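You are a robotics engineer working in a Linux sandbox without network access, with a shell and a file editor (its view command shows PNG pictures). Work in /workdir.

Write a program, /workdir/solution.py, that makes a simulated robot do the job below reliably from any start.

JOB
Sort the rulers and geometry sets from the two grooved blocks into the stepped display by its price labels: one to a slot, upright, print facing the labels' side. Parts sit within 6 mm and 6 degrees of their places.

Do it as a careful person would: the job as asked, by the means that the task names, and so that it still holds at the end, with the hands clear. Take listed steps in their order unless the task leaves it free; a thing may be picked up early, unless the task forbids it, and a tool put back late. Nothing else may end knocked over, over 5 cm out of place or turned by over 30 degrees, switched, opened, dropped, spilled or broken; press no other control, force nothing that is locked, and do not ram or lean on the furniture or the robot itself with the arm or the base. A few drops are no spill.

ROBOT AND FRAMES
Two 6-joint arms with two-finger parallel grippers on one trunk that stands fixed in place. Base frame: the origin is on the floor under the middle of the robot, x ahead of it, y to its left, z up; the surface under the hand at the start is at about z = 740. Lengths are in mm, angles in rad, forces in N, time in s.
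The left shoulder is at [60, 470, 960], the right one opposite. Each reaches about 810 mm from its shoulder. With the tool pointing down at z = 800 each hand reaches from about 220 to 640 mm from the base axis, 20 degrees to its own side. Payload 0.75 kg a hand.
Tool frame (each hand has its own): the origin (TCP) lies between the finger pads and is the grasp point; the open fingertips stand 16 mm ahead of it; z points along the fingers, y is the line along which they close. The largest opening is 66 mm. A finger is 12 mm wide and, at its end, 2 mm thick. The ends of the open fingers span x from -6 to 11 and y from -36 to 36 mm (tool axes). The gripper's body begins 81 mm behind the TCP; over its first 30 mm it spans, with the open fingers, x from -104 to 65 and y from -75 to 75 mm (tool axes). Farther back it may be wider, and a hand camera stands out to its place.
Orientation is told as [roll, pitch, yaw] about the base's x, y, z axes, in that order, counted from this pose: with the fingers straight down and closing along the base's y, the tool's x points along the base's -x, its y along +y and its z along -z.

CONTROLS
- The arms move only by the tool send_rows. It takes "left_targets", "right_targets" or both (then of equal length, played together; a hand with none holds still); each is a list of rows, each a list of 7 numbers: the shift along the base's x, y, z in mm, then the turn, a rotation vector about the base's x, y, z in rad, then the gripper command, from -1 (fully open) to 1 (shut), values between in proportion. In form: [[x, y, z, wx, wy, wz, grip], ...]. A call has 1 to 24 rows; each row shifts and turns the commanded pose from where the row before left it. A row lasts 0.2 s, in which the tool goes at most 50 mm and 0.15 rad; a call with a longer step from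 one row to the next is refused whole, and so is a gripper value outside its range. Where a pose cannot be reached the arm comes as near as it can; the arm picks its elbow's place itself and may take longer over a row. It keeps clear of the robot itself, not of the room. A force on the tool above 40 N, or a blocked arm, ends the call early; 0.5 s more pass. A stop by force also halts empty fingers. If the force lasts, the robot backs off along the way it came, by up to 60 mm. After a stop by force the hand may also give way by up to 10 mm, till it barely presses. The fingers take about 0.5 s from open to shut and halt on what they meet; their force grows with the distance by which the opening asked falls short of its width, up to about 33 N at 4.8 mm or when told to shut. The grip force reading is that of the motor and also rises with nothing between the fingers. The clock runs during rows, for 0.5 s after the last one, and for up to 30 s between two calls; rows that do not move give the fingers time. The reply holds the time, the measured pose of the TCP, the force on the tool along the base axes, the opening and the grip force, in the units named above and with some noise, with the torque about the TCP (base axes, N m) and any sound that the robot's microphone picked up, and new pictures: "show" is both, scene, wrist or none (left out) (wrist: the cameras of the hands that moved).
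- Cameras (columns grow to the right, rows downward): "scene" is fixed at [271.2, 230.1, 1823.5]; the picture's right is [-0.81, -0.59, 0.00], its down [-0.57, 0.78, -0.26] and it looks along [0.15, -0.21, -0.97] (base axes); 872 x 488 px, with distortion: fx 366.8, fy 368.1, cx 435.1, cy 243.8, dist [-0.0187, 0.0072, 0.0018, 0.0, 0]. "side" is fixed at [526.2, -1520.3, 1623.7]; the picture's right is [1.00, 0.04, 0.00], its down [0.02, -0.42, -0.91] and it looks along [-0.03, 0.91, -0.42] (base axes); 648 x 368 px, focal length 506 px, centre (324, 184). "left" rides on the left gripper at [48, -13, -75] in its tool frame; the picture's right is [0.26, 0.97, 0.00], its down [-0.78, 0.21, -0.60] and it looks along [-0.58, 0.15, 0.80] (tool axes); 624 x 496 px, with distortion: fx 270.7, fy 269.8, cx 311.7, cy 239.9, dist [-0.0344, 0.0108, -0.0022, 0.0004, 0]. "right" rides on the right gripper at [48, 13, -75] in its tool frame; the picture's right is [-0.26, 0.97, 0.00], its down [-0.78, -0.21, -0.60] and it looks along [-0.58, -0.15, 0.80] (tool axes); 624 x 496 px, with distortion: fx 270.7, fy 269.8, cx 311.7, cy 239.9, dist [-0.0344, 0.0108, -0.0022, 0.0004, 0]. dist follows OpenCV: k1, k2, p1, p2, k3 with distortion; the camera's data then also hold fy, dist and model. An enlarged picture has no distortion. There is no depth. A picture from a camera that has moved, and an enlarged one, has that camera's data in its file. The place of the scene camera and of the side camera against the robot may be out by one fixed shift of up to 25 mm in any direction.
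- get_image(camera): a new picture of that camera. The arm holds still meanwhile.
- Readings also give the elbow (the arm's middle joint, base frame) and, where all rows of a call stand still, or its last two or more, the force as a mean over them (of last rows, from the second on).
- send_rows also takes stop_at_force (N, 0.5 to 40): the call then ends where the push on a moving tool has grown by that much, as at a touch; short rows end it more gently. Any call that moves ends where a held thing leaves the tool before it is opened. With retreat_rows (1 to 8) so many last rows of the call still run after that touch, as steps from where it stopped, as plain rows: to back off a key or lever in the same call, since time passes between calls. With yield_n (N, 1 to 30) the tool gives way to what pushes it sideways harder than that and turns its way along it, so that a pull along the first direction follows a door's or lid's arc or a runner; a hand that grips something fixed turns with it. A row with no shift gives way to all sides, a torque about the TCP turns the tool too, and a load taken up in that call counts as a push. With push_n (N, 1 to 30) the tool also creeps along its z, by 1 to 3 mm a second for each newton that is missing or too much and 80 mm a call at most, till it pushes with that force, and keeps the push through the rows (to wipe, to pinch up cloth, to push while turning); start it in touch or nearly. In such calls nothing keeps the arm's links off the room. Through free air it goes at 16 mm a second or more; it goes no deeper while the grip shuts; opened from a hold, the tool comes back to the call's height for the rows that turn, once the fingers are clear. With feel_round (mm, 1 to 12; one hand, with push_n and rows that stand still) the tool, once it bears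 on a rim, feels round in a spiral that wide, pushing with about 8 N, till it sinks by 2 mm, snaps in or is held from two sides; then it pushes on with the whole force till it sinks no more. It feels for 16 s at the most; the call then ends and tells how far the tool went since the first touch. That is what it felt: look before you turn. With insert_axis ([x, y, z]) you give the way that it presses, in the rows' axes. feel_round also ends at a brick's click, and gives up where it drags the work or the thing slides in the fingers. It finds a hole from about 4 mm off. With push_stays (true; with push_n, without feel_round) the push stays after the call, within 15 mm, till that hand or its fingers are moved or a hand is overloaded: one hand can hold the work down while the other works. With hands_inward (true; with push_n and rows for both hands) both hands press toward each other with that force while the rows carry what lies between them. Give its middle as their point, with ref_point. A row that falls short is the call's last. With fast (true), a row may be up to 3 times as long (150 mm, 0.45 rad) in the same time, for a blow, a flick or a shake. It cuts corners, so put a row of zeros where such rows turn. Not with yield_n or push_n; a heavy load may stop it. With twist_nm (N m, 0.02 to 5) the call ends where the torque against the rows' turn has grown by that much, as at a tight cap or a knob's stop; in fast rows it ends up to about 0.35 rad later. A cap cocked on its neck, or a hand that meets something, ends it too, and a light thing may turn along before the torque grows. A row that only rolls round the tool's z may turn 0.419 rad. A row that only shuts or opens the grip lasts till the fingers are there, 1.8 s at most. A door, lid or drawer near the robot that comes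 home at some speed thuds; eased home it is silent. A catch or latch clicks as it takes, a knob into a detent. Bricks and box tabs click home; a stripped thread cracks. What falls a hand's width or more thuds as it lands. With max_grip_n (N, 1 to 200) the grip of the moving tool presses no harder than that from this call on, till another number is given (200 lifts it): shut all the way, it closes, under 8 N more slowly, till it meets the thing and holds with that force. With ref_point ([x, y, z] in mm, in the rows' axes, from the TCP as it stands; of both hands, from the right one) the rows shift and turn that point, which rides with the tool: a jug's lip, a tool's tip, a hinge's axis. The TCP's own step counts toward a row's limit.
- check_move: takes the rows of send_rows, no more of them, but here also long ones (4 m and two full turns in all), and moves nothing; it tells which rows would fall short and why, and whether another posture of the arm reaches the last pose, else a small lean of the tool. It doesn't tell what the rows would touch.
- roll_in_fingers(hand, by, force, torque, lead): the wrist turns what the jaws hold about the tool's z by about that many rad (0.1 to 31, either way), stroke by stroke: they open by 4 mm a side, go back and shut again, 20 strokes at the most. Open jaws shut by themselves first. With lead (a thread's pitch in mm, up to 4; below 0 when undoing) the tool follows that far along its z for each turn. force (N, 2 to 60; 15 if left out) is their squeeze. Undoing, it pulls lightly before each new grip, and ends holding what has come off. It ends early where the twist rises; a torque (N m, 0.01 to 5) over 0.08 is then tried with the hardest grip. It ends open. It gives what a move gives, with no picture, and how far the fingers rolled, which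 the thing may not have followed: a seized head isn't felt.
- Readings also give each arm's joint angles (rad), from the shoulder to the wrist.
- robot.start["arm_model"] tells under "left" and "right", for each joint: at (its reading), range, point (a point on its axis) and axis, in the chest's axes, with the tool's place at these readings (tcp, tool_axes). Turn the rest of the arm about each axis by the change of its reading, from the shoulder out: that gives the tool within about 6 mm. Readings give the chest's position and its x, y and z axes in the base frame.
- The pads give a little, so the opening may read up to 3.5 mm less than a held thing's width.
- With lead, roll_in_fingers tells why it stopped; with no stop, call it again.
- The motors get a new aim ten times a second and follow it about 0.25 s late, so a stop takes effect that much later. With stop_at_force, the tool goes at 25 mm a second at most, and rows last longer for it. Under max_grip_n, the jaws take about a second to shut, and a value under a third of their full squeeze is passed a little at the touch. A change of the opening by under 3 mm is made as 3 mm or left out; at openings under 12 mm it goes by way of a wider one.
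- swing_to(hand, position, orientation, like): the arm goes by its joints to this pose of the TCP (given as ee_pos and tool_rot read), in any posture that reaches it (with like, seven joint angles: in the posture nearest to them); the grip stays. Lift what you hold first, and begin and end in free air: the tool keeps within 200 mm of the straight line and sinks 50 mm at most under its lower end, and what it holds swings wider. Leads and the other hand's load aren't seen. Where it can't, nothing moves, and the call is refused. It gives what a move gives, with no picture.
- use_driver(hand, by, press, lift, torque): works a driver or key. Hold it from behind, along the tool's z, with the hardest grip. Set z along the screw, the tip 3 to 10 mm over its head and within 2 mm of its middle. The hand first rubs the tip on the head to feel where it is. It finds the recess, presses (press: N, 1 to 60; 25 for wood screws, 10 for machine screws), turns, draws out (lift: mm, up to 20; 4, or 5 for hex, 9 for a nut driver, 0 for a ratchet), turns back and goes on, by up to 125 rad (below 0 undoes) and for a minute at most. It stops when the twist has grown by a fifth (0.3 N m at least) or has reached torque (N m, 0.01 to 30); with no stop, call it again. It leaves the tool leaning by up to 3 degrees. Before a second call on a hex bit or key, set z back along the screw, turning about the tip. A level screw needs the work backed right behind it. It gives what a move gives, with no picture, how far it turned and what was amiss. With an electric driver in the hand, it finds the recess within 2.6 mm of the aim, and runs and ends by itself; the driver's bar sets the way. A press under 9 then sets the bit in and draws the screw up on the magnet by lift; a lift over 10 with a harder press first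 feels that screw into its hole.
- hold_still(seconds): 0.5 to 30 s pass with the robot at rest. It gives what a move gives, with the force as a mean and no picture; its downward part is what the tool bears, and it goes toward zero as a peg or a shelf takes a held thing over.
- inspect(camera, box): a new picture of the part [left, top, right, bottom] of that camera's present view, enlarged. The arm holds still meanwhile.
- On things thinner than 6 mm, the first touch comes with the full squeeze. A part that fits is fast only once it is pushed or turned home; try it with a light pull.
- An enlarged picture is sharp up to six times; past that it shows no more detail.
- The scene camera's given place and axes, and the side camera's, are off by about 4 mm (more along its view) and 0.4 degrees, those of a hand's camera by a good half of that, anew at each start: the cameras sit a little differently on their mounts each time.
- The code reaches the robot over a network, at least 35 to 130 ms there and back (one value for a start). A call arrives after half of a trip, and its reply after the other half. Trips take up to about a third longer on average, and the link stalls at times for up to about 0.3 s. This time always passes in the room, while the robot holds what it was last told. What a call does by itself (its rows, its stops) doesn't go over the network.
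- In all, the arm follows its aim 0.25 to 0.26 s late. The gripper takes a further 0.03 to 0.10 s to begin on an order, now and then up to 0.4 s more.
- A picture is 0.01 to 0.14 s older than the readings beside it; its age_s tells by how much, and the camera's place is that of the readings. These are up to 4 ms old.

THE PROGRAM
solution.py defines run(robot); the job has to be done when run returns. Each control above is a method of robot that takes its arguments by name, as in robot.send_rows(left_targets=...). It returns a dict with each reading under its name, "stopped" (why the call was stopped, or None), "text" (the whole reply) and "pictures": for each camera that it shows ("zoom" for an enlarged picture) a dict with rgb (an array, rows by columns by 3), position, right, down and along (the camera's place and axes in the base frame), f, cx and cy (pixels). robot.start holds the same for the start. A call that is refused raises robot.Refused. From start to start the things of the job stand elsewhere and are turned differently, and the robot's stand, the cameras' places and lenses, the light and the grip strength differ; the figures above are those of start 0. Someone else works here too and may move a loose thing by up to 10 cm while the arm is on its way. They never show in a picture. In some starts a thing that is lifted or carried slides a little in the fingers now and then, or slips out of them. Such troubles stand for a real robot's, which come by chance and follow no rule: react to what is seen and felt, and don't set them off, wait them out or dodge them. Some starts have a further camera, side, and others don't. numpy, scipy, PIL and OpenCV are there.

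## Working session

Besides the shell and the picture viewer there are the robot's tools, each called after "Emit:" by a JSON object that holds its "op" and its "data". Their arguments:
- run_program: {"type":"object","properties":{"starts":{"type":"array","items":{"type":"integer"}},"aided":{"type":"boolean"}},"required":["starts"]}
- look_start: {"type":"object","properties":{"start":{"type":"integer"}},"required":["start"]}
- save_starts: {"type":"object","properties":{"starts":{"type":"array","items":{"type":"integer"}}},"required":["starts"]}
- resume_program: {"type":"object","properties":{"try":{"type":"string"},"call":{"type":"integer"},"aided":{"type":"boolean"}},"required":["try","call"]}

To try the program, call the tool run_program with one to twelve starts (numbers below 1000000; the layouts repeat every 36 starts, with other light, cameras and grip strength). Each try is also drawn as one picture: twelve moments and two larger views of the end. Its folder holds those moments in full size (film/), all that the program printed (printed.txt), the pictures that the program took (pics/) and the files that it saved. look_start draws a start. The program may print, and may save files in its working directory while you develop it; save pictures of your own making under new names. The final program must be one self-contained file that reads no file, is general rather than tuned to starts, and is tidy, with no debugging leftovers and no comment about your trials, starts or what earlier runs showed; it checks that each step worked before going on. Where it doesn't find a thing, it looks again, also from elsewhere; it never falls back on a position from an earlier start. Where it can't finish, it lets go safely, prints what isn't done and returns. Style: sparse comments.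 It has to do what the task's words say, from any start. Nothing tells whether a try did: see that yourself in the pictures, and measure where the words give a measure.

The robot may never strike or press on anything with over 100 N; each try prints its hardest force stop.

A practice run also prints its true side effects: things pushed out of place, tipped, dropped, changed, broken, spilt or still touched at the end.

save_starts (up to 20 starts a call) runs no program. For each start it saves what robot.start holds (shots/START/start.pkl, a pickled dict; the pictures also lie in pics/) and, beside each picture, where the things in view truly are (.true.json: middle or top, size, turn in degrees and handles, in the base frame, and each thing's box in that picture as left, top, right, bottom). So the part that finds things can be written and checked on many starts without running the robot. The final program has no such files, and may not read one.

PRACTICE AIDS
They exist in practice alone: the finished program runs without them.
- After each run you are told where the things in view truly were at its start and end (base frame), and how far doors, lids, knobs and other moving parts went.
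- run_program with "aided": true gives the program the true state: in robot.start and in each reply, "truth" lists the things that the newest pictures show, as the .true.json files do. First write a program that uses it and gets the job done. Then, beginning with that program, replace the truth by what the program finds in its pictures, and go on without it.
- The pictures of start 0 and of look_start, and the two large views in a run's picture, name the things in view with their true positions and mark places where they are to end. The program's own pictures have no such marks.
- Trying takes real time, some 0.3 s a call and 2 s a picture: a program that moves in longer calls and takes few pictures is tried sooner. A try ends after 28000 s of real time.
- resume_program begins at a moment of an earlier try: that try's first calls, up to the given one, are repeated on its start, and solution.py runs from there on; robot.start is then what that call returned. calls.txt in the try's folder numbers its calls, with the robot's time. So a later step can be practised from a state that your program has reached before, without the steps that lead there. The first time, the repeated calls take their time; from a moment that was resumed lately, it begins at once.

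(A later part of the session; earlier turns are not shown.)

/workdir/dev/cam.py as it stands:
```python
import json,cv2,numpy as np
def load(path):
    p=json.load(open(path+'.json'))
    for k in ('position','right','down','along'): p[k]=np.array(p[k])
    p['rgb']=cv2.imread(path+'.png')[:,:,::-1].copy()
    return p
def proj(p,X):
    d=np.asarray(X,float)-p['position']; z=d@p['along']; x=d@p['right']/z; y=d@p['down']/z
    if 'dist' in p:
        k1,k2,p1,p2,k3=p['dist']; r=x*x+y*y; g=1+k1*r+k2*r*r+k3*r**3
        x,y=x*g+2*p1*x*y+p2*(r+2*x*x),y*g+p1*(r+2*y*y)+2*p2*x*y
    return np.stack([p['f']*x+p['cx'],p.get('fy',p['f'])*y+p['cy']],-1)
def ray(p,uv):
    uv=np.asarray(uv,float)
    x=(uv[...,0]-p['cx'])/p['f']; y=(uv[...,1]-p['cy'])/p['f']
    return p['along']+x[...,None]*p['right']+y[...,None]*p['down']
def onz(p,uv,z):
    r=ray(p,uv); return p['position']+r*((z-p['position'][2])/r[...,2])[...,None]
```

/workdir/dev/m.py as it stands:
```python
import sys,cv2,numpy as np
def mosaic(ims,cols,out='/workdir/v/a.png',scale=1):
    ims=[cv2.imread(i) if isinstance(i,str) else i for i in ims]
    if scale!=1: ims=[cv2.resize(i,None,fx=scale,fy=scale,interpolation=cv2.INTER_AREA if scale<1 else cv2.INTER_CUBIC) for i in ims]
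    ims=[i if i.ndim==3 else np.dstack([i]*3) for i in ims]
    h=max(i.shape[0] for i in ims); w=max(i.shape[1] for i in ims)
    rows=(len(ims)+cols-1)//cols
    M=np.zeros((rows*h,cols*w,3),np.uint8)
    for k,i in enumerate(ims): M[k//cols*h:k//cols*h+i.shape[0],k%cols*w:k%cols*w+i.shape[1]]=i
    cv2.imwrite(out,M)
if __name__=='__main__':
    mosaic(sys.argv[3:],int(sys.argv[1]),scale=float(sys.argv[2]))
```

```bash
cd /workdir; ls; ls dev runs; cat dev/p1_geom.py
```

```text
dev
lay.py
pics
runs
shots
solution.py
start0
v
dev:
base0.py
cam.py
fitblock.py
fitgeo.py
lib.py
m.py
p1_geom.py
p2_vision.py
reach.py
t1.py
t2.py
t3.py
t4.py

runs:
003_start10
004_start10
005_start0
005_start12
005_start3
005_start5
006_start10
007_start10
"""Sorts rulers and geometry sets from two grooved blocks into the stepped display."""
import itertools
from dataclasses import dataclass, field

import cv2
import numpy as np
from scipy.ndimage import gaussian_filter1d
from scipy.optimize import least_squares
from scipy.spatial.transform import Rotation

# ---------------------------------------------------------------- the things

TABLE = 740.0
UP = np.array([0.0, 0.0, 1.0])

# An item's frame: origin in the middle of its foot, z up, print toward -y.
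SIZES = {'long ruler': (38, 3, 236), 'short ruler': (36, 3, 186),
         'violet ruler': (40, 3, 198), 'geometry set': (94, 4, 212)}

# The display's frame: origin under its middle, labels toward -y.
DISPLAY_HALF = (180.0, 84.0)
STEP_Y = (-63.0, -21.0, 21.0, 63.0)
STEP_Z = (52.0, 67.0, 82.0, 97.0)
COLUMNS = ((-140.0, 22.0, 4.0), (-64.0, 21.0, 4.0), (12.0, 23.0, 4.0), (116.0, 50.0, 4.7))
SLOTS = [(c, r) for c in range(4) for r in range(4) if r > 0 or c < 2]
SLOT_DEPTH = 36.0

BLOCK_HALF = (95.0, 100.0)
BLOCK_TOP = 45.0
GROOVE_Y = (-78.0, -26.0, 26.0, 78.0)
GROOVE_HALF = (87.0, 3.0)
GROOVE_DEPTH = 36.0

# ---------------------------------------------------------------- poses


def unit(v):
    v = np.asarray(v, float)
    return v / np.linalg.norm(v, axis=-1, keepdims=True)


def about(axis, angle):
    angle = np.asarray(angle, float)
    i, j = (axis + 1) % 3, (axis + 2) % 3
    R = np.zeros(angle.shape + (3, 3))
    R[..., axis, axis] = 1
    R[..., i, i] = R[..., j, j] = np.cos(angle)
    R[..., j, i] = np.sin(angle)
    R[..., i, j] = -R[..., j, i]
    return R


def turn(vector):
    return Rotation.from_rotvec(vector).as_matrix()


def turn_vector(R):
    return Rotation.from_matrix(R).as_rotvec()


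def pose(p=(0, 0, 0), R=np.eye(3)):
    p, R = np.asarray(p, float), np.asarray(R, float)
    T = np.zeros(np.broadcast_shapes(p.shape[:-1], R.shape[:-2]) + (4, 4))
    T[..., :3, :3], T[..., :3, 3], T[..., 3, 3] = R, p, 1
    return T


def inverse(T):
    R = np.swapaxes(T[..., :3, :3], -1, -2)
    return pose(-(R @ T[..., :3, 3:])[..., 0], R)


def apply(T, points):
    points = np.asarray(points, float)
    shift = T[..., :3, 3] if points.ndim == 1 else T[..., None, :3, 3]
    return points @ np.swapaxes(T[..., :3, :3], -1, -2) + shift


def shifted(T, shift):
    return pose(T[..., :3, 3] + shift, T[..., :3, :3])


def nudged(T, x):
    return T @ pose(x[:3], turn(x[3:6]))


def on_table(x, y, yaw):
    return pose([x, y, TABLE], about(2, yaw))


def yaw_of(T):
    return np.arctan2(T[1, 0], T[0, 0])


def gap(A, B):
    return np.linalg.norm(A[:3, 3] - B[:3, 3]), np.linalg.norm(turn_vector(A[:3, :3] @ B[:3, :3].T))


def between(A, B, fractions):
    f = np.asarray(fractions, float)[:, None]
    R = turn(f * turn_vector(B[:3, :3] @ A[:3, :3].T)) @ A[:3, :3]
    return pose(A[:3, 3] + f * (B[:3, 3] - A[:3, 3]), R)


def slot_mouth(slot):
    return np.array([COLUMNS[slot[0]][0], STEP_Y[slot[1]], STEP_Z[slot[1]]])


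# ---------------------------------------------------------------- the arms

HANDS = ('left', 'right')
SIDE = {'left': 1.0, 'right': -1.0}
OTHER = {'left': 'right', 'right': 'left'}
TOOL_DOWN = np.diag([-1.0, 1.0, -1.0])
UPPER_ARM = np.array([60.0, 0.0, 300.0])
FOREARM, HAND_LENGTH = 300.0, 199.7
# The wrist always stays bent the same way, so that each pose has one posture.
LOW = np.array([-1.75, -1.3, 0.25, -2.95, 0.22, -2.95])
HIGH = np.array([1.75, 1.18, 2.75, 2.95, 2.1, 2.95])


def shoulder(hand):
    return np.array([60.0, 470.0 * SIDE[hand], 960.0])


def links(hand, q):
    s = -SIDE[hand]
    upper = about(2, s * q[..., 0]) @ about(1, q[..., 1])
    fore = upper @ about(1, q[..., 2])
    tool = fore @ about(2, s * q[..., 3]) @ about(1, q[..., 4]) @ about(2, s * q[..., 5])
    elbow = shoulder(hand) + upper @ UPPER_ARM
    wrist = elbow + FOREARM * fore[..., 2]
    return elbow, wrist, pose(wrist + HAND_LENGTH * tool[..., 2], tool)


def forward(hand, q):
    return links(hand, np.asarray(q, float))[2]


def posture(hand, T):
    """Joint angles for tool poses, and whether they lie within the limits."""
    s, upper = -SIDE[hand], np.linalg.norm(UPPER_ARM)
    w = T[..., :3, 3] - HAND_LENGTH * T[..., :3, 2] - shoulder(hand)
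    azimuth, d = np.arctan2(w[..., 1], w[..., 0]), np.linalg.norm(w, axis=-1)
    crook = np.arctan2(UPPER_ARM[0], UPPER_ARM[2])
    bend = np.arccos(np.clip((d * d - upper ** 2 - FOREARM ** 2) / (2 * upper * FOREARM), -1, 1))
    lean = (np.arctan2(np.hypot(w[..., 0], w[..., 1]), w[..., 2]) - crook
            - np.arctan2(FOREARM * np.sin(bend), upper + FOREARM * np.cos(bend)))
    M = np.swapaxes(about(2, azimuth) @ about(1, lean + bend + crook), -1, -2) @ T[..., :3, :3]
    q = np.stack([s * azimuth, lean, bend + crook, s * np.arctan2(M[..., 1, 2], M[..., 0, 2]),
                  np.arccos(np.clip(M[..., 2, 2], -1, 1)), s * np.arctan2(M[..., 2, 1], -M[..., 2, 0])], -1)
    return q, ((q >= LOW) & (q <= HIGH)).all(-1)


def stretch(hand, T):
    return np.linalg.norm(T[..., :3, 3] - HAND_LENGTH * T[..., :3, 2] - shoulder(hand), axis=-1)


def camera_mount(hand):
    s = SIDE[hand]
    u, _, v = np.linalg.svd(np.array([[0.26 * s, 0.97, 0], [-0.78, 0.21 * s, -0.6], [-0.58, 0.15 * s, 0.8]]).T)
    return pose([48, -13 * s, -75], u @ v)


# ---------------------------------------------------------------- bodies, as balls (x, y, z, radius) and boxes

FINGER = np.array([[2, 0.5, 12, 4.5], [-3, 3, 2, 5], [6, 3, 2, 5], [-6, 5.5, -10, 7], [9, 5.5, -10, 7],
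                   [-9, 10, -24, 9], [13, 10, -24, 9], [-13, 14, -40, 11], [1, 14, -40, 11], [15, 14, -40, 11],
                   [-15, 16, -58, 12], [0, 16, -58, 12], [14, 16, -58, 12]], float)
GRIPPER = np.array([[2, y, -88, 22] for y in (-58, -35, -12, 12, 35, 58)]
                   + [[-12, 0, -115, 28], [0, 0, -150, 34], [0, 0, -195, 38], [-50, 0, -122, 16],
                      [-95, 0, -114, 28], [-78, 0, -122, 28], [30, 0, -86, 14]], float)


def body_balls(hand):
    return np.vstack([GRIPPER, [[49, -13 * SIDE[hand], -78, 15]]])


def hand_balls(hand, opening):
    finger = FINGER + [0, opening / 2, 0, 0]
    return np.vstack([finger, finger * [1, -1, 1, 1], body_balls(hand)])


def item_balls(kind, T):
    width, thick, height = SIZES[kind]
    x, z = np.meshgrid(np.linspace(2 - width / 2, width / 2 - 2, 2 + width // 40),
                       np.linspace(2, height - 2, 12))
    return np.c_[apply(T, np.c_[x.ravel(), np.zeros(x.size), z.ravel()]), np.full(x.size, thick / 2 + 0.5)]


def arm_balls(hand, q, carried):
    """Centres (poses x balls x 3) and radii of an arm with the balls that ride on its tool."""
    elbow, wrist, T = links(hand, np.atleast_2d(q))
    f = np.linspace(0, 0.85, 6)[:, None]
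    fore = elbow[:, None] + f * (wrist - elbow)[:, None]
    upper = shoulder(hand) + f[::2] * (elbow - shoulder(hand))[:, None]
    return (np.concatenate([apply(T, carried[:, :3]), fore, upper], 1),
            np.r_[carried[:, 3], np.full(6, 38.0), np.full(3, 62.0)])


def box(T, centre, half):
    return T @ pose(centre), np.asarray(half, float)


def item_box(kind, T, grow=0.0):
    size = np.array(SIZES[kind], float)
    return box(T, [0, 0, size[2] / 2], size / 2 + [0, grow, 0])


def display_boxes(T):
    return [box(T, [0, y, z / 2], [DISPLAY_HALF[0], 21, z / 2]) for y, z in zip(STEP_Y, STEP_Z)]


def block_box(T):
    return box(T, [0, 0, BLOCK_TOP / 2], [*BLOCK_HALF, BLOCK_TOP / 2])


def box_gaps(centres, radii, boxes):
    """Least distance from each set of balls to each box (poses x boxes)."""
    into = inverse(np.array([b[0] for b in boxes])).astype(np.float32)
    half = np.array([b[1] for b in boxes], np.float32)
    n, m = centres.shape[:2]
    flat = centres.reshape(-1, 3).astype(np.float32)
    over = [np.abs(flat @ into[:, k, :3].T + into[:, k, 3]) - half[:, k] for k in range(3)]
    d = np.sqrt(sum(np.maximum(o, 0) ** 2 for o in over))
    return (d.reshape(n, m, -1) - radii[None, :, None].astype(np.float32)).min(1)


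def ball_gaps(centres, radii, others, other_radii):
    a, b = centres.astype(np.float32), others.astype(np.float32)
    square = (a * a).sum(-1)[..., None] + (b * b).sum(-1)[..., None, :] - 2 * a @ np.swapaxes(b, -1, -2)
    return (np.sqrt(np.maximum(square, 0)) - radii[:, None] - other_radii).min((-1, -2))


class Space:
    """What one arm, with its load, has to keep clear of."""

    def __init__(self, hand, carried, boxes, other=None):
        self.hand, self.carried, self.boxes, self.other = hand, carried, boxes, other

    def clearance(self, q):
        centres, radii = arm_balls(self.hand, q, self.carried)
        clear = box_gaps(centres[:, :-3], radii[:-3], self.boxes).min(1)
        if self.other is not None:
            clear = np.minimum(clear, ball_gaps(centres, radii, *self.other) - 8)
        n = len(self.carried)
        ahead = self.carried[:, 2] > -140
        own = ball_gaps(centres[:, :n][:, ahead], radii[:n][ahead], centres[:, n:], radii[n:])
        return np.where(own < 0, own, np.minimum(clear, own + 25))

    def clearance_at(self, T):
        q, ok = posture(self.hand, T.reshape(-1, 4, 4))
        clear = np.full(len(q), -100.0)
        if ok.any():
            clear[ok] = self.clearance(q[ok])
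        return clear


# ---------------------------------------------------------------- paths

LEVER = np.array([550.0, 550.0, 450.0, 300.0, 350.0, 220.0])


def joint_line(a, b, spacing):
    n = int(np.ceil(np.linalg.norm((b - a) * LEVER) / spacing)) + 1
    return np.linspace(a, b, max(n, 2))


def free_path(space, start, goal, margin, rng, tries=700):
    """Corners of a path in joint space, by two trees that grow toward each other."""
    def run(a, b):
        line = joint_line(a, b, 22)
        blocked = np.flatnonzero(space.clearance(line[1:]) < margin)
        return (b, True) if not len(blocked) else (line[max(blocked[0] - 1, 0)], False)

    def grow(tree, target, limit):
        nodes, parents = tree
        far = np.linalg.norm((np.array(nodes) - target) * LEVER, axis=1)
        k = int(far.argmin())
        q, whole = run(nodes[k], nodes[k] + (target - nodes[k]) * min(1, limit / max(far[k], 1e-6)))
        if not whole and np.linalg.norm((q - nodes[k]) * LEVER) < 20:
            return None, False
        nodes.append(q)
        parents.append(k)
        return q, whole

    def branch(tree):
        k, out = len(tree[0]) - 1, []
        while k >= 0:
            out.append(tree[0][k])
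            k = tree[1][k]
        return out

    if run(start, goal)[1]:
        return [start, goal]
    trees = [([start], [-1]), ([goal], [-1])]
    for k in range(tries):
        a, b = trees[k % 2], trees[1 - k % 2]
        near = (start, goal, (start + goal) / 2)[rng.integers(3)]
        target = np.clip(near + rng.normal(size=6) * rng.uniform(60, 450) / LEVER, LOW, HIGH)
        q, _ = grow(a, target, 450)
        if q is not None and grow(b, q, np.inf)[1]:
            path = branch(trees[0])[::-1] + branch(trees[1])[1:]
            break
    else:
        return None
    for _ in range(30):
        if len(path) < 3:
            break
        i, j = np.sort(rng.choice(len(path) - 1, 2, replace=False))
        a = path[i] + (path[i + 1] - path[i]) * rng.choice([0, rng.random()])
        b = path[j + 1] + (path[j] - path[j + 1]) * rng.choice([0, rng.random()])
        if run(a, b)[1]:
            path = path[:i + 1] + [a, b] + path[j + 1:]
            path = [q for k, q in enumerate(path) if k == 0 or np.abs(q - path[k - 1]).max() > 1e-6]
    return path


def way_out(space, q, margin, rng):
    """Postures that lead from a tight place to one with the given margin."""
    path, clear = [q], space.clearance(q)[0]
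    floor = min(clear - 1.5, 0.6 * margin)
    while clear < margin + 1 and len(path) < 60:
        T = forward(space.hand, path[-1])
        ways = unit(np.vstack([UP, -T[:3, 2], unit(rng.normal(size=(40, 3))) + 0.2 * UP]))
        steps = np.arange(1, 11) * 7.0
        poses = shifted(T, ways[:, None] * steps[:, None])
        qs, _ = posture(space.hand, poses)
        c = space.clearance_at(poses).reshape(len(ways), -1)
        c[np.abs(np.diff(qs, axis=1, prepend=np.broadcast_to(path[-1], (len(ways), 1, 6)))).max(-1) > 0.3] = -100
        open_so_far = np.minimum.accumulate(c, axis=1) >= floor
        gain = np.where(open_so_far, np.minimum(c, margin + 2) - 0.03 * steps, -100)
        i, j = np.unravel_index(gain.argmax(), gain.shape)
        if gain[i, j] == -100 or c[i, j] < clear + 0.3:
            break
        path.extend(qs[i, :j + 1])
        clear = c[i, j]
    return path, clear


def route(space, start, goal, rng, margin=28.0):
    """Dense postures from start to goal, or None."""
    for wanted in (margin, 0.7 * margin, 0.5 * margin):
        (head, a), (tail, b) = way_out(space, start, wanted, rng), way_out(space, goal, wanted, rng)
        middle = free_path(space, head[-1], tail[-1], min(wanted, a - 0.5, b - 0.5), rng)
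        if middle is not None and min(a, b) > 4:
            corners = head[:-1] + middle + tail[-2::-1]
            return np.vstack([start] + [joint_line(p, q, 8)[1:] for p, q in zip(corners, corners[1:])])
    return None
```

```bash
cd /workdir; cat dev/p2_vision.py; cat dev/lib.py; cat dev/base0.py
```

```text
# ---------------------------------------------------------------- pictures


class View:
    """A picture with its camera; T may be corrected, `given` stays as reported."""

    def __init__(self, picture, balls=None):
        self.rgb = np.asarray(picture['rgb'], np.float32)
        self.given = pose(picture['position'], Rotation.from_matrix(
            np.array([picture['right'], picture['down'], picture['along']]).T).as_matrix())
        self.T = self.given
        self.f = np.array([picture['f'], picture.get('fy', picture['f'])])
        self.centre = np.array([picture['cx'], picture['cy']])
        self.dist = picture.get('dist')
        self.size = np.array(self.rgb.shape[1::-1])
        self.balls = balls
        self.grey = self.rgb.mean(2)
        self.wood = np.maximum(self.rgb[..., 0] - 0.7 * self.rgb[..., 2], 0)

    @property
    def eye(self):
        return self.T[:3, 3]

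    def project(self, points, T=None):
        T = self.T if T is None else T
        c = (np.asarray(points, float) - T[:3, 3]) @ T[:3, :3]
        p = np.clip(c[..., :2] / np.maximum(c[..., 2:], 1.0), -3, 3)
        if self.dist is not None:
            k1, k2, p1, p2, _ = self.dist
            x, y = p[..., 0], p[..., 1]
            r = x * x + y * y
            p = p * (1 + k1 * r + k2 * r * r)[..., None] + np.stack(
                [2 * p1 * x * y + p2 * (r + 2 * x * x), p1 * (r + 2 * y * y) + 2 * p2 * x * y], -1)
        return p * self.f + self.centre

    def scale(self, points):
        """Pixels to the millimetre at these points."""
        return self.f[0] / np.maximum((points - self.eye) @ self.T[:3, 2], 20)

    def inside(self, pixels, rim=3):
        return ((pixels >= rim) & (pixels <= self.size - 1 - rim)).all(-1)

    def sees(self, points, boxes=()):
        seen = self.inside(self.project(points)) & ~hidden_by_boxes(self.eye, points, boxes)
        return seen if self.balls is None else seen & ~hidden_by_balls(self.eye, points, *self.balls)

    def flat(self, image, T, xs, ys):
        """The plane z = 0 of the frame T as a picture, and where it was in view."""
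        x, y = np.meshgrid(xs, ys)
        pixels = self.project(apply(T, np.dstack([x, y, 0 * x])))
        return sample(image, pixels), self.inside(pixels, 0)


def sample(image, pixels):
    p = pixels.astype(np.float32).reshape(-1, pixels.shape[-2], 2)
    out = [cv2.remap(image, p[k:k + 30000], None, cv2.INTER_LINEAR, borderMode=cv2.BORDER_REPLICATE)
           for k in range(0, len(p), 30000)]
    return np.concatenate(out).reshape(pixels.shape[:-1] + image.shape[2:])


def blur(image, sigma):
    return cv2.GaussianBlur(image, (0, 0), sigma)


def hidden_by_boxes(eye, points, boxes):
    hidden = np.zeros(len(points), bool)
    for T, half in boxes:
        into = inverse(T)
        a = apply(into, eye)
        d = apply(into, points) - a + 1e-9
        t0, t1 = (-half - a) / d, (half - a) / d
        enter, leave = np.minimum(t0, t1).max(1), np.maximum(t0, t1).min(1)
        hidden |= (enter < leave) & (leave > 0) & (enter < 1 - 3 / np.linalg.norm(d, axis=1))
    return hidden


def hidden_by_balls(eye, points, centres, radii):
    d, c = points - eye, centres - eye
    length = np.linalg.norm(d, axis=1)[:, None]
    along = np.clip((d / length) @ c.T, 0, length)
    away = (c * c).sum(1)
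    miss = away - 2 * along * ((d / length) @ c.T) + along ** 2
    return ((miss < radii ** 2) & (away > (radii + 3) ** 2)).any(1)


# ---------------------------------------------------------------- the display and the blocks


def edge_points(a, b, bright, face, spacing):
    """Rows of: point, way to the brighter side, way along, a face that has to be in view."""
    a, b = np.array(a, float), np.array(b, float)
    n = max(2, int(np.linalg.norm(b - a) / spacing))
    return [[*(a + (b - a) * (k + 0.5) / n), *bright, *unit(b - a), *face] for k in range(n)]


def opening_points(x, y, z, length, width, spacing):
    rows = []
    for s in (-1, 1):
        rows += edge_points([x - length + 2, y + s * width, z], [x + length - 2, y + s * width, z],
                            [0, s, 0], UP, spacing)
        rows += edge_points([x + s * length, y - width / 2, z], [x + s * length, y + width / 2, z],
                            [s, 0, 0], UP, width / 3.1)
    return rows


def display_edges():
    (length, depth), rows = DISPLAY_HALF, []
    for slot in SLOTS:
        rows += opening_points(*slot_mouth(slot), *COLUMNS[slot[0]][1:], 7)
    for y, z in zip(STEP_Y, STEP_Z):
        for s in (-1, 1):
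            rows += edge_points([s * length, y - 17, z], [s * length, y + 17, z], [-s, 0, 0], UP, 8)
        rows += edge_points([-length, y - 21, z], [length, y - 21, z], [0, 1, 0], UP if y < -50 else [0, -1, 0], 24)
    return np.array(rows + edge_points([-length, depth, z], [length, depth, z], [0, -1, 0], UP, 16))


def block_edges():
    (a, b), rows = BLOCK_HALF, []
    for y in GROOVE_Y:
        rows += opening_points(0, y, BLOCK_TOP, *GROOVE_HALF, 9)
    for s in (-1, 1):
        rows += edge_points([-a, s * b, BLOCK_TOP], [a, s * b, BLOCK_TOP], [0, -s, 0], [0, -s, 0], 8)
        rows += edge_points([s * a, -b, BLOCK_TOP], [s * a, b, BLOCK_TOP], [-s, 0, 0], [-s, 0, 0], 8)
        rows += edge_points([-a, s * b, 0], [a, s * b, 0], UP, [0, s, 0], 16)
        rows += edge_points([s * a, -b, 0], [s * a, b, 0], UP, [s, 0, 0], 16)
    return np.array(rows)


EDGES = {'display': display_edges(), 'block': block_edges()}


def solid_boxes(shape, T):
    return display_boxes(T) if shape == 'display' else [block_box(T)]


def visible_edges(view, shape, T, boxes=()):
    rows = EDGES[shape]
    points = apply(T, rows[:, :3])
    bright, along, face = (rows[:, k:k + 3] @ T[:3, :3].T for k in (3, 6, 9))
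    seen = (((view.eye - points) * face).sum(1) > 0) & view.sees(points, [*solid_boxes(shape, T), *boxes])
    return points[seen], bright[seen], along[seen]


def edge_image(view, shape):
    return view.grey if shape == 'display' else view.wood


def contrast(view, shape, points, bright, shifts, rolls=(0.0,)):
    """How well the edges fit when shifted (in the room) and rolled about the line of sight."""
    middle = points.mean(0)
    image = np.log(blur(edge_image(view, shape), max(0.7, view.scale(middle))) + 12)
    moves = view.project(middle + shifts) - view.project(middle)
    scores = []
    for roll in rolls:
        R = turn(unit(middle - view.eye) * roll)
        light, dark = (sample(image, view.project((points + s * bright - middle) @ R.T + middle) + moves[:, None])
                       for s in (3, -3))
        scores.append(np.clip(light - dark, -0.5, 0.5).mean(1))
    return np.array(scores)


def grid(reach, step, a, b):
    s = np.arange(-reach, reach + step / 2, step)
    return (s[:, None, None] * a + s[None, :, None] * b).reshape(-1, 3)


def find_edges(view, shape, points, bright, along, reach):
    at = view.project(points)
    tangent = unit(view.project(points + along) - at + 1e-9)
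    normal = tangent[:, ::-1] * [1, -1]
    normal *= np.sign(((view.project(points + bright) - at) * normal).sum(1))[:, None]
    span = np.maximum(reach * view.scale(points), 2.0)
    t = np.linspace(-1, 1, 33)
    pixels = at[:, None] + (span[:, None] * t)[..., None] * normal[:, None]
    image = blur(edge_image(view, shape), 0.7)
    profile = sum(sample(image, pixels + k * tangent[:, None]) for k in (-1, 0, 1)) / 3
    slope = gaussian_filter1d(profile, 1.5, axis=1, order=1, mode='nearest') * 16 / span[:, None]
    k = np.clip((slope * (1 - 0.35 * t * t)).argmax(1), 1, len(t) - 2)
    a, b, c = (slope[np.arange(len(k)), k + j] for j in (-1, 0, 1))
    offset = (t[k] + np.clip(0.5 * (a - c) / np.minimum(a - 2 * b + c, -1e-6), -1, 1) / 16) * span
    good = (b > 1.5 + 0.025 * profile.max(1)) & (np.abs(t[k]) < 0.9) & view.inside(pixels, 1).all(1)
    return at + offset[:, None] * normal, normal, good


def robust_fit(residuals, x, spread, scale, rounds=4):
    """Gauss-Newton with Cauchy weights and a prior about zero; gives x and its covariance."""
    prior = np.diag(1 / np.asarray(spread, float) ** 2)
    for _ in range(rounds):
        r = residuals(x)
        J = np.stack([(residuals(x + d) - r) / d.sum() for d in np.diag(np.asarray(spread) * 1e-4)], 1)
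        w = 1 / (scale ** 2 + r ** 2)
        H = J.T @ (J * w[:, None]) + prior
        x = x - np.linalg.solve(H, J.T @ (w * r) + prior @ x)
    return x, np.linalg.inv(H)


def fit_edges(view, shape, T, placing, x, spread, boxes=(), reaches=(4, 2.5, 2, 2)):
    """Fits x, where placing(x) moves the thing as the camera sees it; gives x, covariance, share and count."""
    for reach in reaches:
        now = placing(x) @ T
        points, bright, along = visible_edges(view, shape, now, boxes)
        if len(points) < 25:
            return x, None, 0.0, 0
        found, normal, good = find_edges(view, shape, points, bright, along, reach)
        before = apply(inverse(placing(x)), points)[good]
        scale = view.scale(points)[good]

        def residuals(y):
            return ((view.project(apply(placing(y), before)) - found[good]) * normal[good]).sum(1) / scale

        x, covariance = robust_fit(residuals, x, spread, reach / 4, 3)
    count = int((np.abs(residuals(x)) < np.maximum(0.7, 0.6 / scale)).sum())
    return x, covariance, count / len(points), count


def locate_camera(view, shape, T, reach=30.0, boxes=()):
    """Corrects view.T by a thing whose pose is known; gives the covariance of the correction, or None."""
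    points, bright, _ = visible_edges(view, shape, T, boxes)
    if len(points) < 40:
        return None
    middle, start = points.mean(0), view.T
    sight = unit(middle - view.eye)
    across = unit(np.cross(sight, start[:3, 1]))
    shifts = grid(reach, 2.0, across, np.cross(sight, across))
    rolls = np.arange(-2, 3) * 0.03 * min(1.0, reach / 25)
    keep = slice(None, None, 1 + len(points) // 220)
    score = contrast(view, shape, points[keep], bright[keep], shifts, rolls)
    score -= 0.02 * (shifts ** 2).sum(1) / reach ** 2
    r, s = np.unravel_index(score.argmax(), score.shape)
    swing = turn(np.cross(sight, shifts[s]) / np.linalg.norm(middle - view.eye)) @ turn(sight * rolls[r])
    first = np.r_[0, 0, 0, turn_vector(start[:3, :3].T @ swing.T @ start[:3, :3])]
    x, covariance, share, count = fit_edges(view, shape, T, lambda y: start @ inverse(nudged(start, y)), first,
                                            [5, 5, 5, 0.04, 0.04, 0.04], boxes)
    view.share = share, count
    if share < (0.45 if shape == 'display' else 0.3) or count < 35:
        return None
    view.T = nudged(start, x)
    return covariance


def locate_thing(view, shape, T, reach=12.0, boxes=(), lift=1.0):
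    """Corrects the pose of a thing on the table; gives it with the count and the share of edges that fit."""
    points, bright, _ = visible_edges(view, shape, T, boxes)
    if len(points) < 40:
        return T, 0, 0.0
    shifts, rolls = grid(reach, 2.0, *np.eye(3)[:2]), np.arange(-2, 3) * 0.025
    keep = slice(None, None, 1 + len(points) // 220)
    score = contrast(view, shape, points[keep], bright[keep], shifts, rolls)
    r, s = np.unravel_index(score.argmax(), score.shape)
    middle = points.mean(0)

    def placing(y):
        return pose(middle + y[:3], about(2, y[3])) @ pose(-middle)

    x, _, share, count = fit_edges(view, shape, T, placing, np.r_[shifts[s, :2], 0, -rolls[r]],
                                   [30, 30, lift, 0.2], boxes)
    return placing(x) @ T, count, share


TABLE_X, TABLE_Y = np.arange(150.0, 900, 2), np.arange(-640.0, 760, 2)


def search_display(view, lift=1.0):
    """Looks for the display anywhere on the table, by its dark slots."""
    level = TABLE + np.mean(STEP_Z)
    image, seen = view.flat(view.grey, pose([0, 0, level]), TABLE_X, TABLE_Y)
    closed = cv2.morphologyEx(blur(image, 0.6), cv2.MORPH_CLOSE, np.ones((7, 7), np.uint8))
    dark = (image < 0.65 * closed) & (closed > 0.45 * np.percentile(closed[seen], 99)) & seen
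    guesses = []
    for outline in cv2.findContours(dark.astype(np.uint8), cv2.RETR_LIST, cv2.CHAIN_APPROX_NONE)[0]:
        (u, v), sides, angle = cv2.minAreaRect(outline)
        if not (14 < max(sides) < 56 and min(sides) < 7):
            continue
        yaw = np.radians(angle) + (sides[0] < sides[1]) * np.pi / 2
        ray = np.array([TABLE_X[0] + 2 * u, TABLE_Y[0] + 2 * v, level]) - view.eye
        for slot, flip in itertools.product(SLOTS, (0, np.pi)):
            if abs(max(sides) - COLUMNS[slot[0]][1]) < 9:
                mouth = slot_mouth(slot)
                centre = view.eye + ray * (TABLE + mouth[2] - view.eye[2]) / ray[2] - about(2, yaw + flip) @ mouth
                guesses.append(on_table(*centre[:2], yaw + flip))
    if not guesses:
        return None
    spots = np.array([slot_mouth(s) + [k * COLUMNS[s[0]][1], 0, 0] for s in SLOTS for k in (-0.6, 0, 0.6)])
    pixels = np.round((apply(np.array(guesses), spots) - view.eye)
                      * ((level - view.eye[2]) / (TABLE + spots[:, 2:] - view.eye[2])) + view.eye)[..., :2]
    votes = sample(blur(dark.astype(np.float32), 1.5), (pixels - [TABLE_X[0], TABLE_Y[0]]) / 2).sum(1)
    fits = [locate_thing(view, 'display', guesses[k], 6, lift=lift) for k in np.argsort(-votes)[:6]]
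    T, count, share = max(fits, key=lambda f: f[1])
    return T if count > 90 and share > 0.55 else None


def search_blocks(view, lift=1.0):
    """Looks for the wooden blocks anywhere on the table; the better fits come first."""
    image, seen = view.flat(view.rgb, pose([0, 0, TABLE + BLOCK_TOP]), TABLE_X[::2], TABLE_Y[::2])
    wood = np.clip((image[..., 0] - image[..., 2]) / (image[..., 0] + 25) * 5 - 0.4, 0, 1) * seen
    wood = cv2.copyMakeBorder(wood.astype(np.float32), 40, 40, 40, 40, cv2.BORDER_REPLICATE)
    x, y = np.meshgrid(*[np.arange(-160.0, 161, 4)] * 2)
    yaws, maps = np.radians(np.arange(0, 90, 4)), []
    for yaw in yaws:
        out = np.maximum(np.abs(x * np.cos(yaw) + y * np.sin(yaw)), np.abs(y * np.cos(yaw) - x * np.sin(yaw)))
        pattern = (out < 97) / (out < 97).sum() - 0.8 * ((out > 108) & (out < 125)) / ((out > 108) & (out < 125)).sum()
        maps.append(cv2.matchTemplate(wood, pattern.astype(np.float32), cv2.TM_CCORR))
    maps, found = np.array(maps), []
    for _ in range(4):
        k, v, u = np.unravel_index(maps.argmax(), maps.shape)
        if maps[k, v, u] < 0.15:
            break
        fits = [locate_thing(view, 'block', on_table(TABLE_X[2 * u], TABLE_Y[2 * v], yaws[k] + extra), 30, lift=lift)
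                for extra in (-0.1, 0, 0.1, np.pi / 2 - 0.1, np.pi / 2, np.pi / 2 + 0.1)]
        T, count, share = max(fits, key=lambda f: f[1])
        if count > 50 and share > 0.35:
            found.append((count, T))
        maps[:, max(v - 42, 0):v + 42, max(u - 42, 0):u + 42] = -1
    return [T for _, T in sorted(found, key=lambda f: -f[0])]


import glob,os,json,pickle,time,sys
_src=''.join(open(f).read() for f in sorted(glob.glob('/workdir/dev/p[0-9]_*.py')))
open('/tmp/all_src.py','w').write(_src)
exec(compile(_src,'/tmp/all_src.py','exec'))
from m import mosaic
from cam import load
np.set_printoptions(suppress=True,precision=2,linewidth=160)
def truth(s): return json.load(open(f'/workdir/shots/{s}/pics/000_scene.true.json'))['things']
def true_display(s):
    D=[t for t in truth(s) if t['name']=='stepped display'][0]; return on_table(*D['centre'][:2],np.radians(D['yaw']))
def true_blocks(s):
    from fitblock import blockpose
    return [on_table(*c,y) for c,y in (blockpose(s,1),blockpose(s,-1))]
def true_item(x):
    R=about(2,np.radians(x['yaw']))@about(0,np.radians(x['tilt']-90))
    return pose(np.array(x['centre'])-R[:,2]*SIZES[x['name']][2]/2,R)
def true_items(s): return [(x['name'],true_item(x)) for x in truth(s) if x['name'] in SIZES]
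import numpy as np, cv2, time, pickle
from scipy.spatial.transform import Rotation as Rot
R0 = np.diag([-1.0, 1.0, -1.0])
SIGN = {'left': -1.0, 'right': 1.0}
def rx(a): c,s=np.cos(a),np.sin(a); return np.array([[1,0,0],[0,c,-s],[0,s,c]])
def ry(a): c,s=np.cos(a),np.sin(a); return np.array([[c,0,s],[0,1,0],[-s,0,c]])
def rz(a): c,s=np.cos(a),np.sin(a); return np.array([[c,-s,0],[s,c,0],[0,0,1]])
def rpy2R(r): return rz(r[2])@ry(r[1])@rx(r[0])@R0
def R2rpy(R): return Rot.from_matrix(R@R0).as_euler('xyz')
def rv(R): return Rot.from_matrix(R).as_rotvec()
def rm(v): return Rot.from_rotvec(v).as_matrix()
def fk(h,q):
    s=SIGN[h]; sh=np.array([60,-470*s,960.])
    A=rz(s*q[0])@ry(q[1]); e=sh+A@[60,0,300]
    B=A@ry(q[3]); w=e+B@[0,0,300]
    R=B@rz(s*q[4])@ry(q[5])@rz(s*q[6])
    return w+R@[0,0,199.7],R
LOG=open('log.txt','w')
def log(*a): print(*a,file=LOG,flush=True)
class Arm:
    def __init__(s,robot,h):
        s.r=robot; s.h=h; s.last=robot.start; s.p=np.array(s.last[h+'_ee_pos']); s.R=rpy2R(s.last[h+'_tool_rot']); s.g=-1
    def meas(s): return np.array(s.last[s.h+'_ee_pos']),rpy2R(s.last[s.h+'_tool_rot'])
    def go(s,p=None,R=None,g=None,step=35,astep=0.12,hold=0,**kw):
        p=s.p if p is None else np.array(p,float); R=s.R if R is None else R
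        if g is not None: s.g=g
        d=p-s.p; w=rv(R@s.R.T)
        n=int(max(1,np.ceil(np.linalg.norm(d)/step),np.ceil(np.linalg.norm(w)/astep)))
        rows=[[*(d/n),*(w/n),s.g]]*n+[[0]*6+[s.g]]*hold
        for i in range(0,len(rows),24):
            s.last=s.r.send_rows(**{s.h+'_targets':[[float(x) for x in r] for r in rows[i:i+24]]},**kw)
        s.p=p; s.R=R
        mp,mR=s.meas(); fp,fR=fk(s.h,s.last[s.h+'_joint angles'])
        log(s.h,'cmd',p.round(1),'err',(mp-p).round(1),np.degrees(rv(mR@R.T)).round(1),'fk',(fp-mp).round(1),np.degrees(rv(fR@mR.T)).round(2),'F',s.last[s.h+'_force'],'op',s.last[s.h+'_opening'],s.last['stopped'],s.last[s.h+'_joint angles'])
        return s.last
LIM=np.array([[-3.05,3.05],[-1.81,1.22],[0,0],[0.035,3.10],[-3.05,3.05],[-1.83,2.19],[-3.05,3.05]])
def ik(h,p,R):
    s=SIGN[h]; w=p-199.7*R[:,2]-np.array([60,-470*s,960.]); az=np.arctan2(w[1],w[0]); r=np.hypot(w[0],w[1]); d=np.hypot(r,w[2]); L1=np.hypot(60,300)
    if d>604: return []
    el=np.pi-np.arccos((L1**2+300**2-d*d)/(2*L1*300)); off=np.arctan2(60,300)
    q2=np.arctan2(r,w[2])-np.arccos((L1**2+d*d-300**2)/(2*L1*d))-off; q4=el+off
    M=(rz(az)@ry(q2+q4)).T@R; out=[]
    for k in (1,-1):
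        q=np.array([s*az,q2,0,q4,s*np.arctan2(k*M[1,2],k*M[0,2]),k*np.arccos(np.clip(M[2,2],-1,1)),s*np.arctan2(k*M[2,1],-k*M[2,0])])
        if (q>=LIM[:,0]).all() and (q<=LIM[:,1]).all(): out.append(q)
    return out
def joints(a): return np.array(a.last[a.h+'_joint angles'])
def settle(a,p,R,n=3,tol=1.0):
    a.go(p,R)
    for i in range(n):
        mp,mR=a.meas()
        if np.linalg.norm(mp-p)<tol: break
        a.go(a.p+0.8*(p-mp),rm(0.8*rv(R@mR.T))@a.R)
def swing(a,p,R):
    q0=joints(a); q=min(ik(a.h,np.array(p,float),R),key=lambda q:abs(q-q0).sum())
    t=time.time(); t0=a.last['time_s']
    a.last=a.r.swing_to(hand=a.h,position=[float(x) for x in p],orientation=[float(x) for x in R2rpy(R)],like=[float(x) for x in q]); a.p=np.array(p,float); a.R=R
    log('swing',a.h,round(time.time()-t,2),round(a.last['time_s']-t0,1),(a.meas()[0]-p).round(1),(joints(a)-q).round(2),a.last['text'][:150].replace('\n','|'))
def mount(h):
    s=SIGN[h]; C=np.array([[-.26*s,.97,0],[-.78,-.21*s,-.6],[-.58,-.15*s,.8]]).T; u,_,v=np.linalg.svd(C)
    return np.array([48,13*s,-75.]),u@v
def look(a,cam,target,aim=(0,-.42,1)):
    cam=np.array(cam,float); d=np.array(target)-cam; d/=np.linalg.norm(d); t,C=mount(a.h); e=C@aim; e/=np.linalg.norm(e)
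    A=Rot.align_vectors([d],[e])[0].as_matrix(); best=None
    for roll in np.arange(0,6.28,.2):
        R=rm(d*roll)@A; p=cam-R@t
        for q in ik(a.h,p,R):
            c=abs(q[4])+abs(q[6])+3*max(0,.4-q[5])-0.0
            if best is None or c<best[0]: best=(c,p,R)
    swing(a,best[1],best[2])
def zoom(robot,cam,pic,X,pad=8):
    U=proj(pic,X); H,W=pic['rgb'].shape[:2]
    b=[*np.maximum(U.min(0)-pad,0),*np.minimum(U.max(0)+pad,[W,H])]
    return robot.inspect(camera=cam,box=[int(x) for x in b])
```

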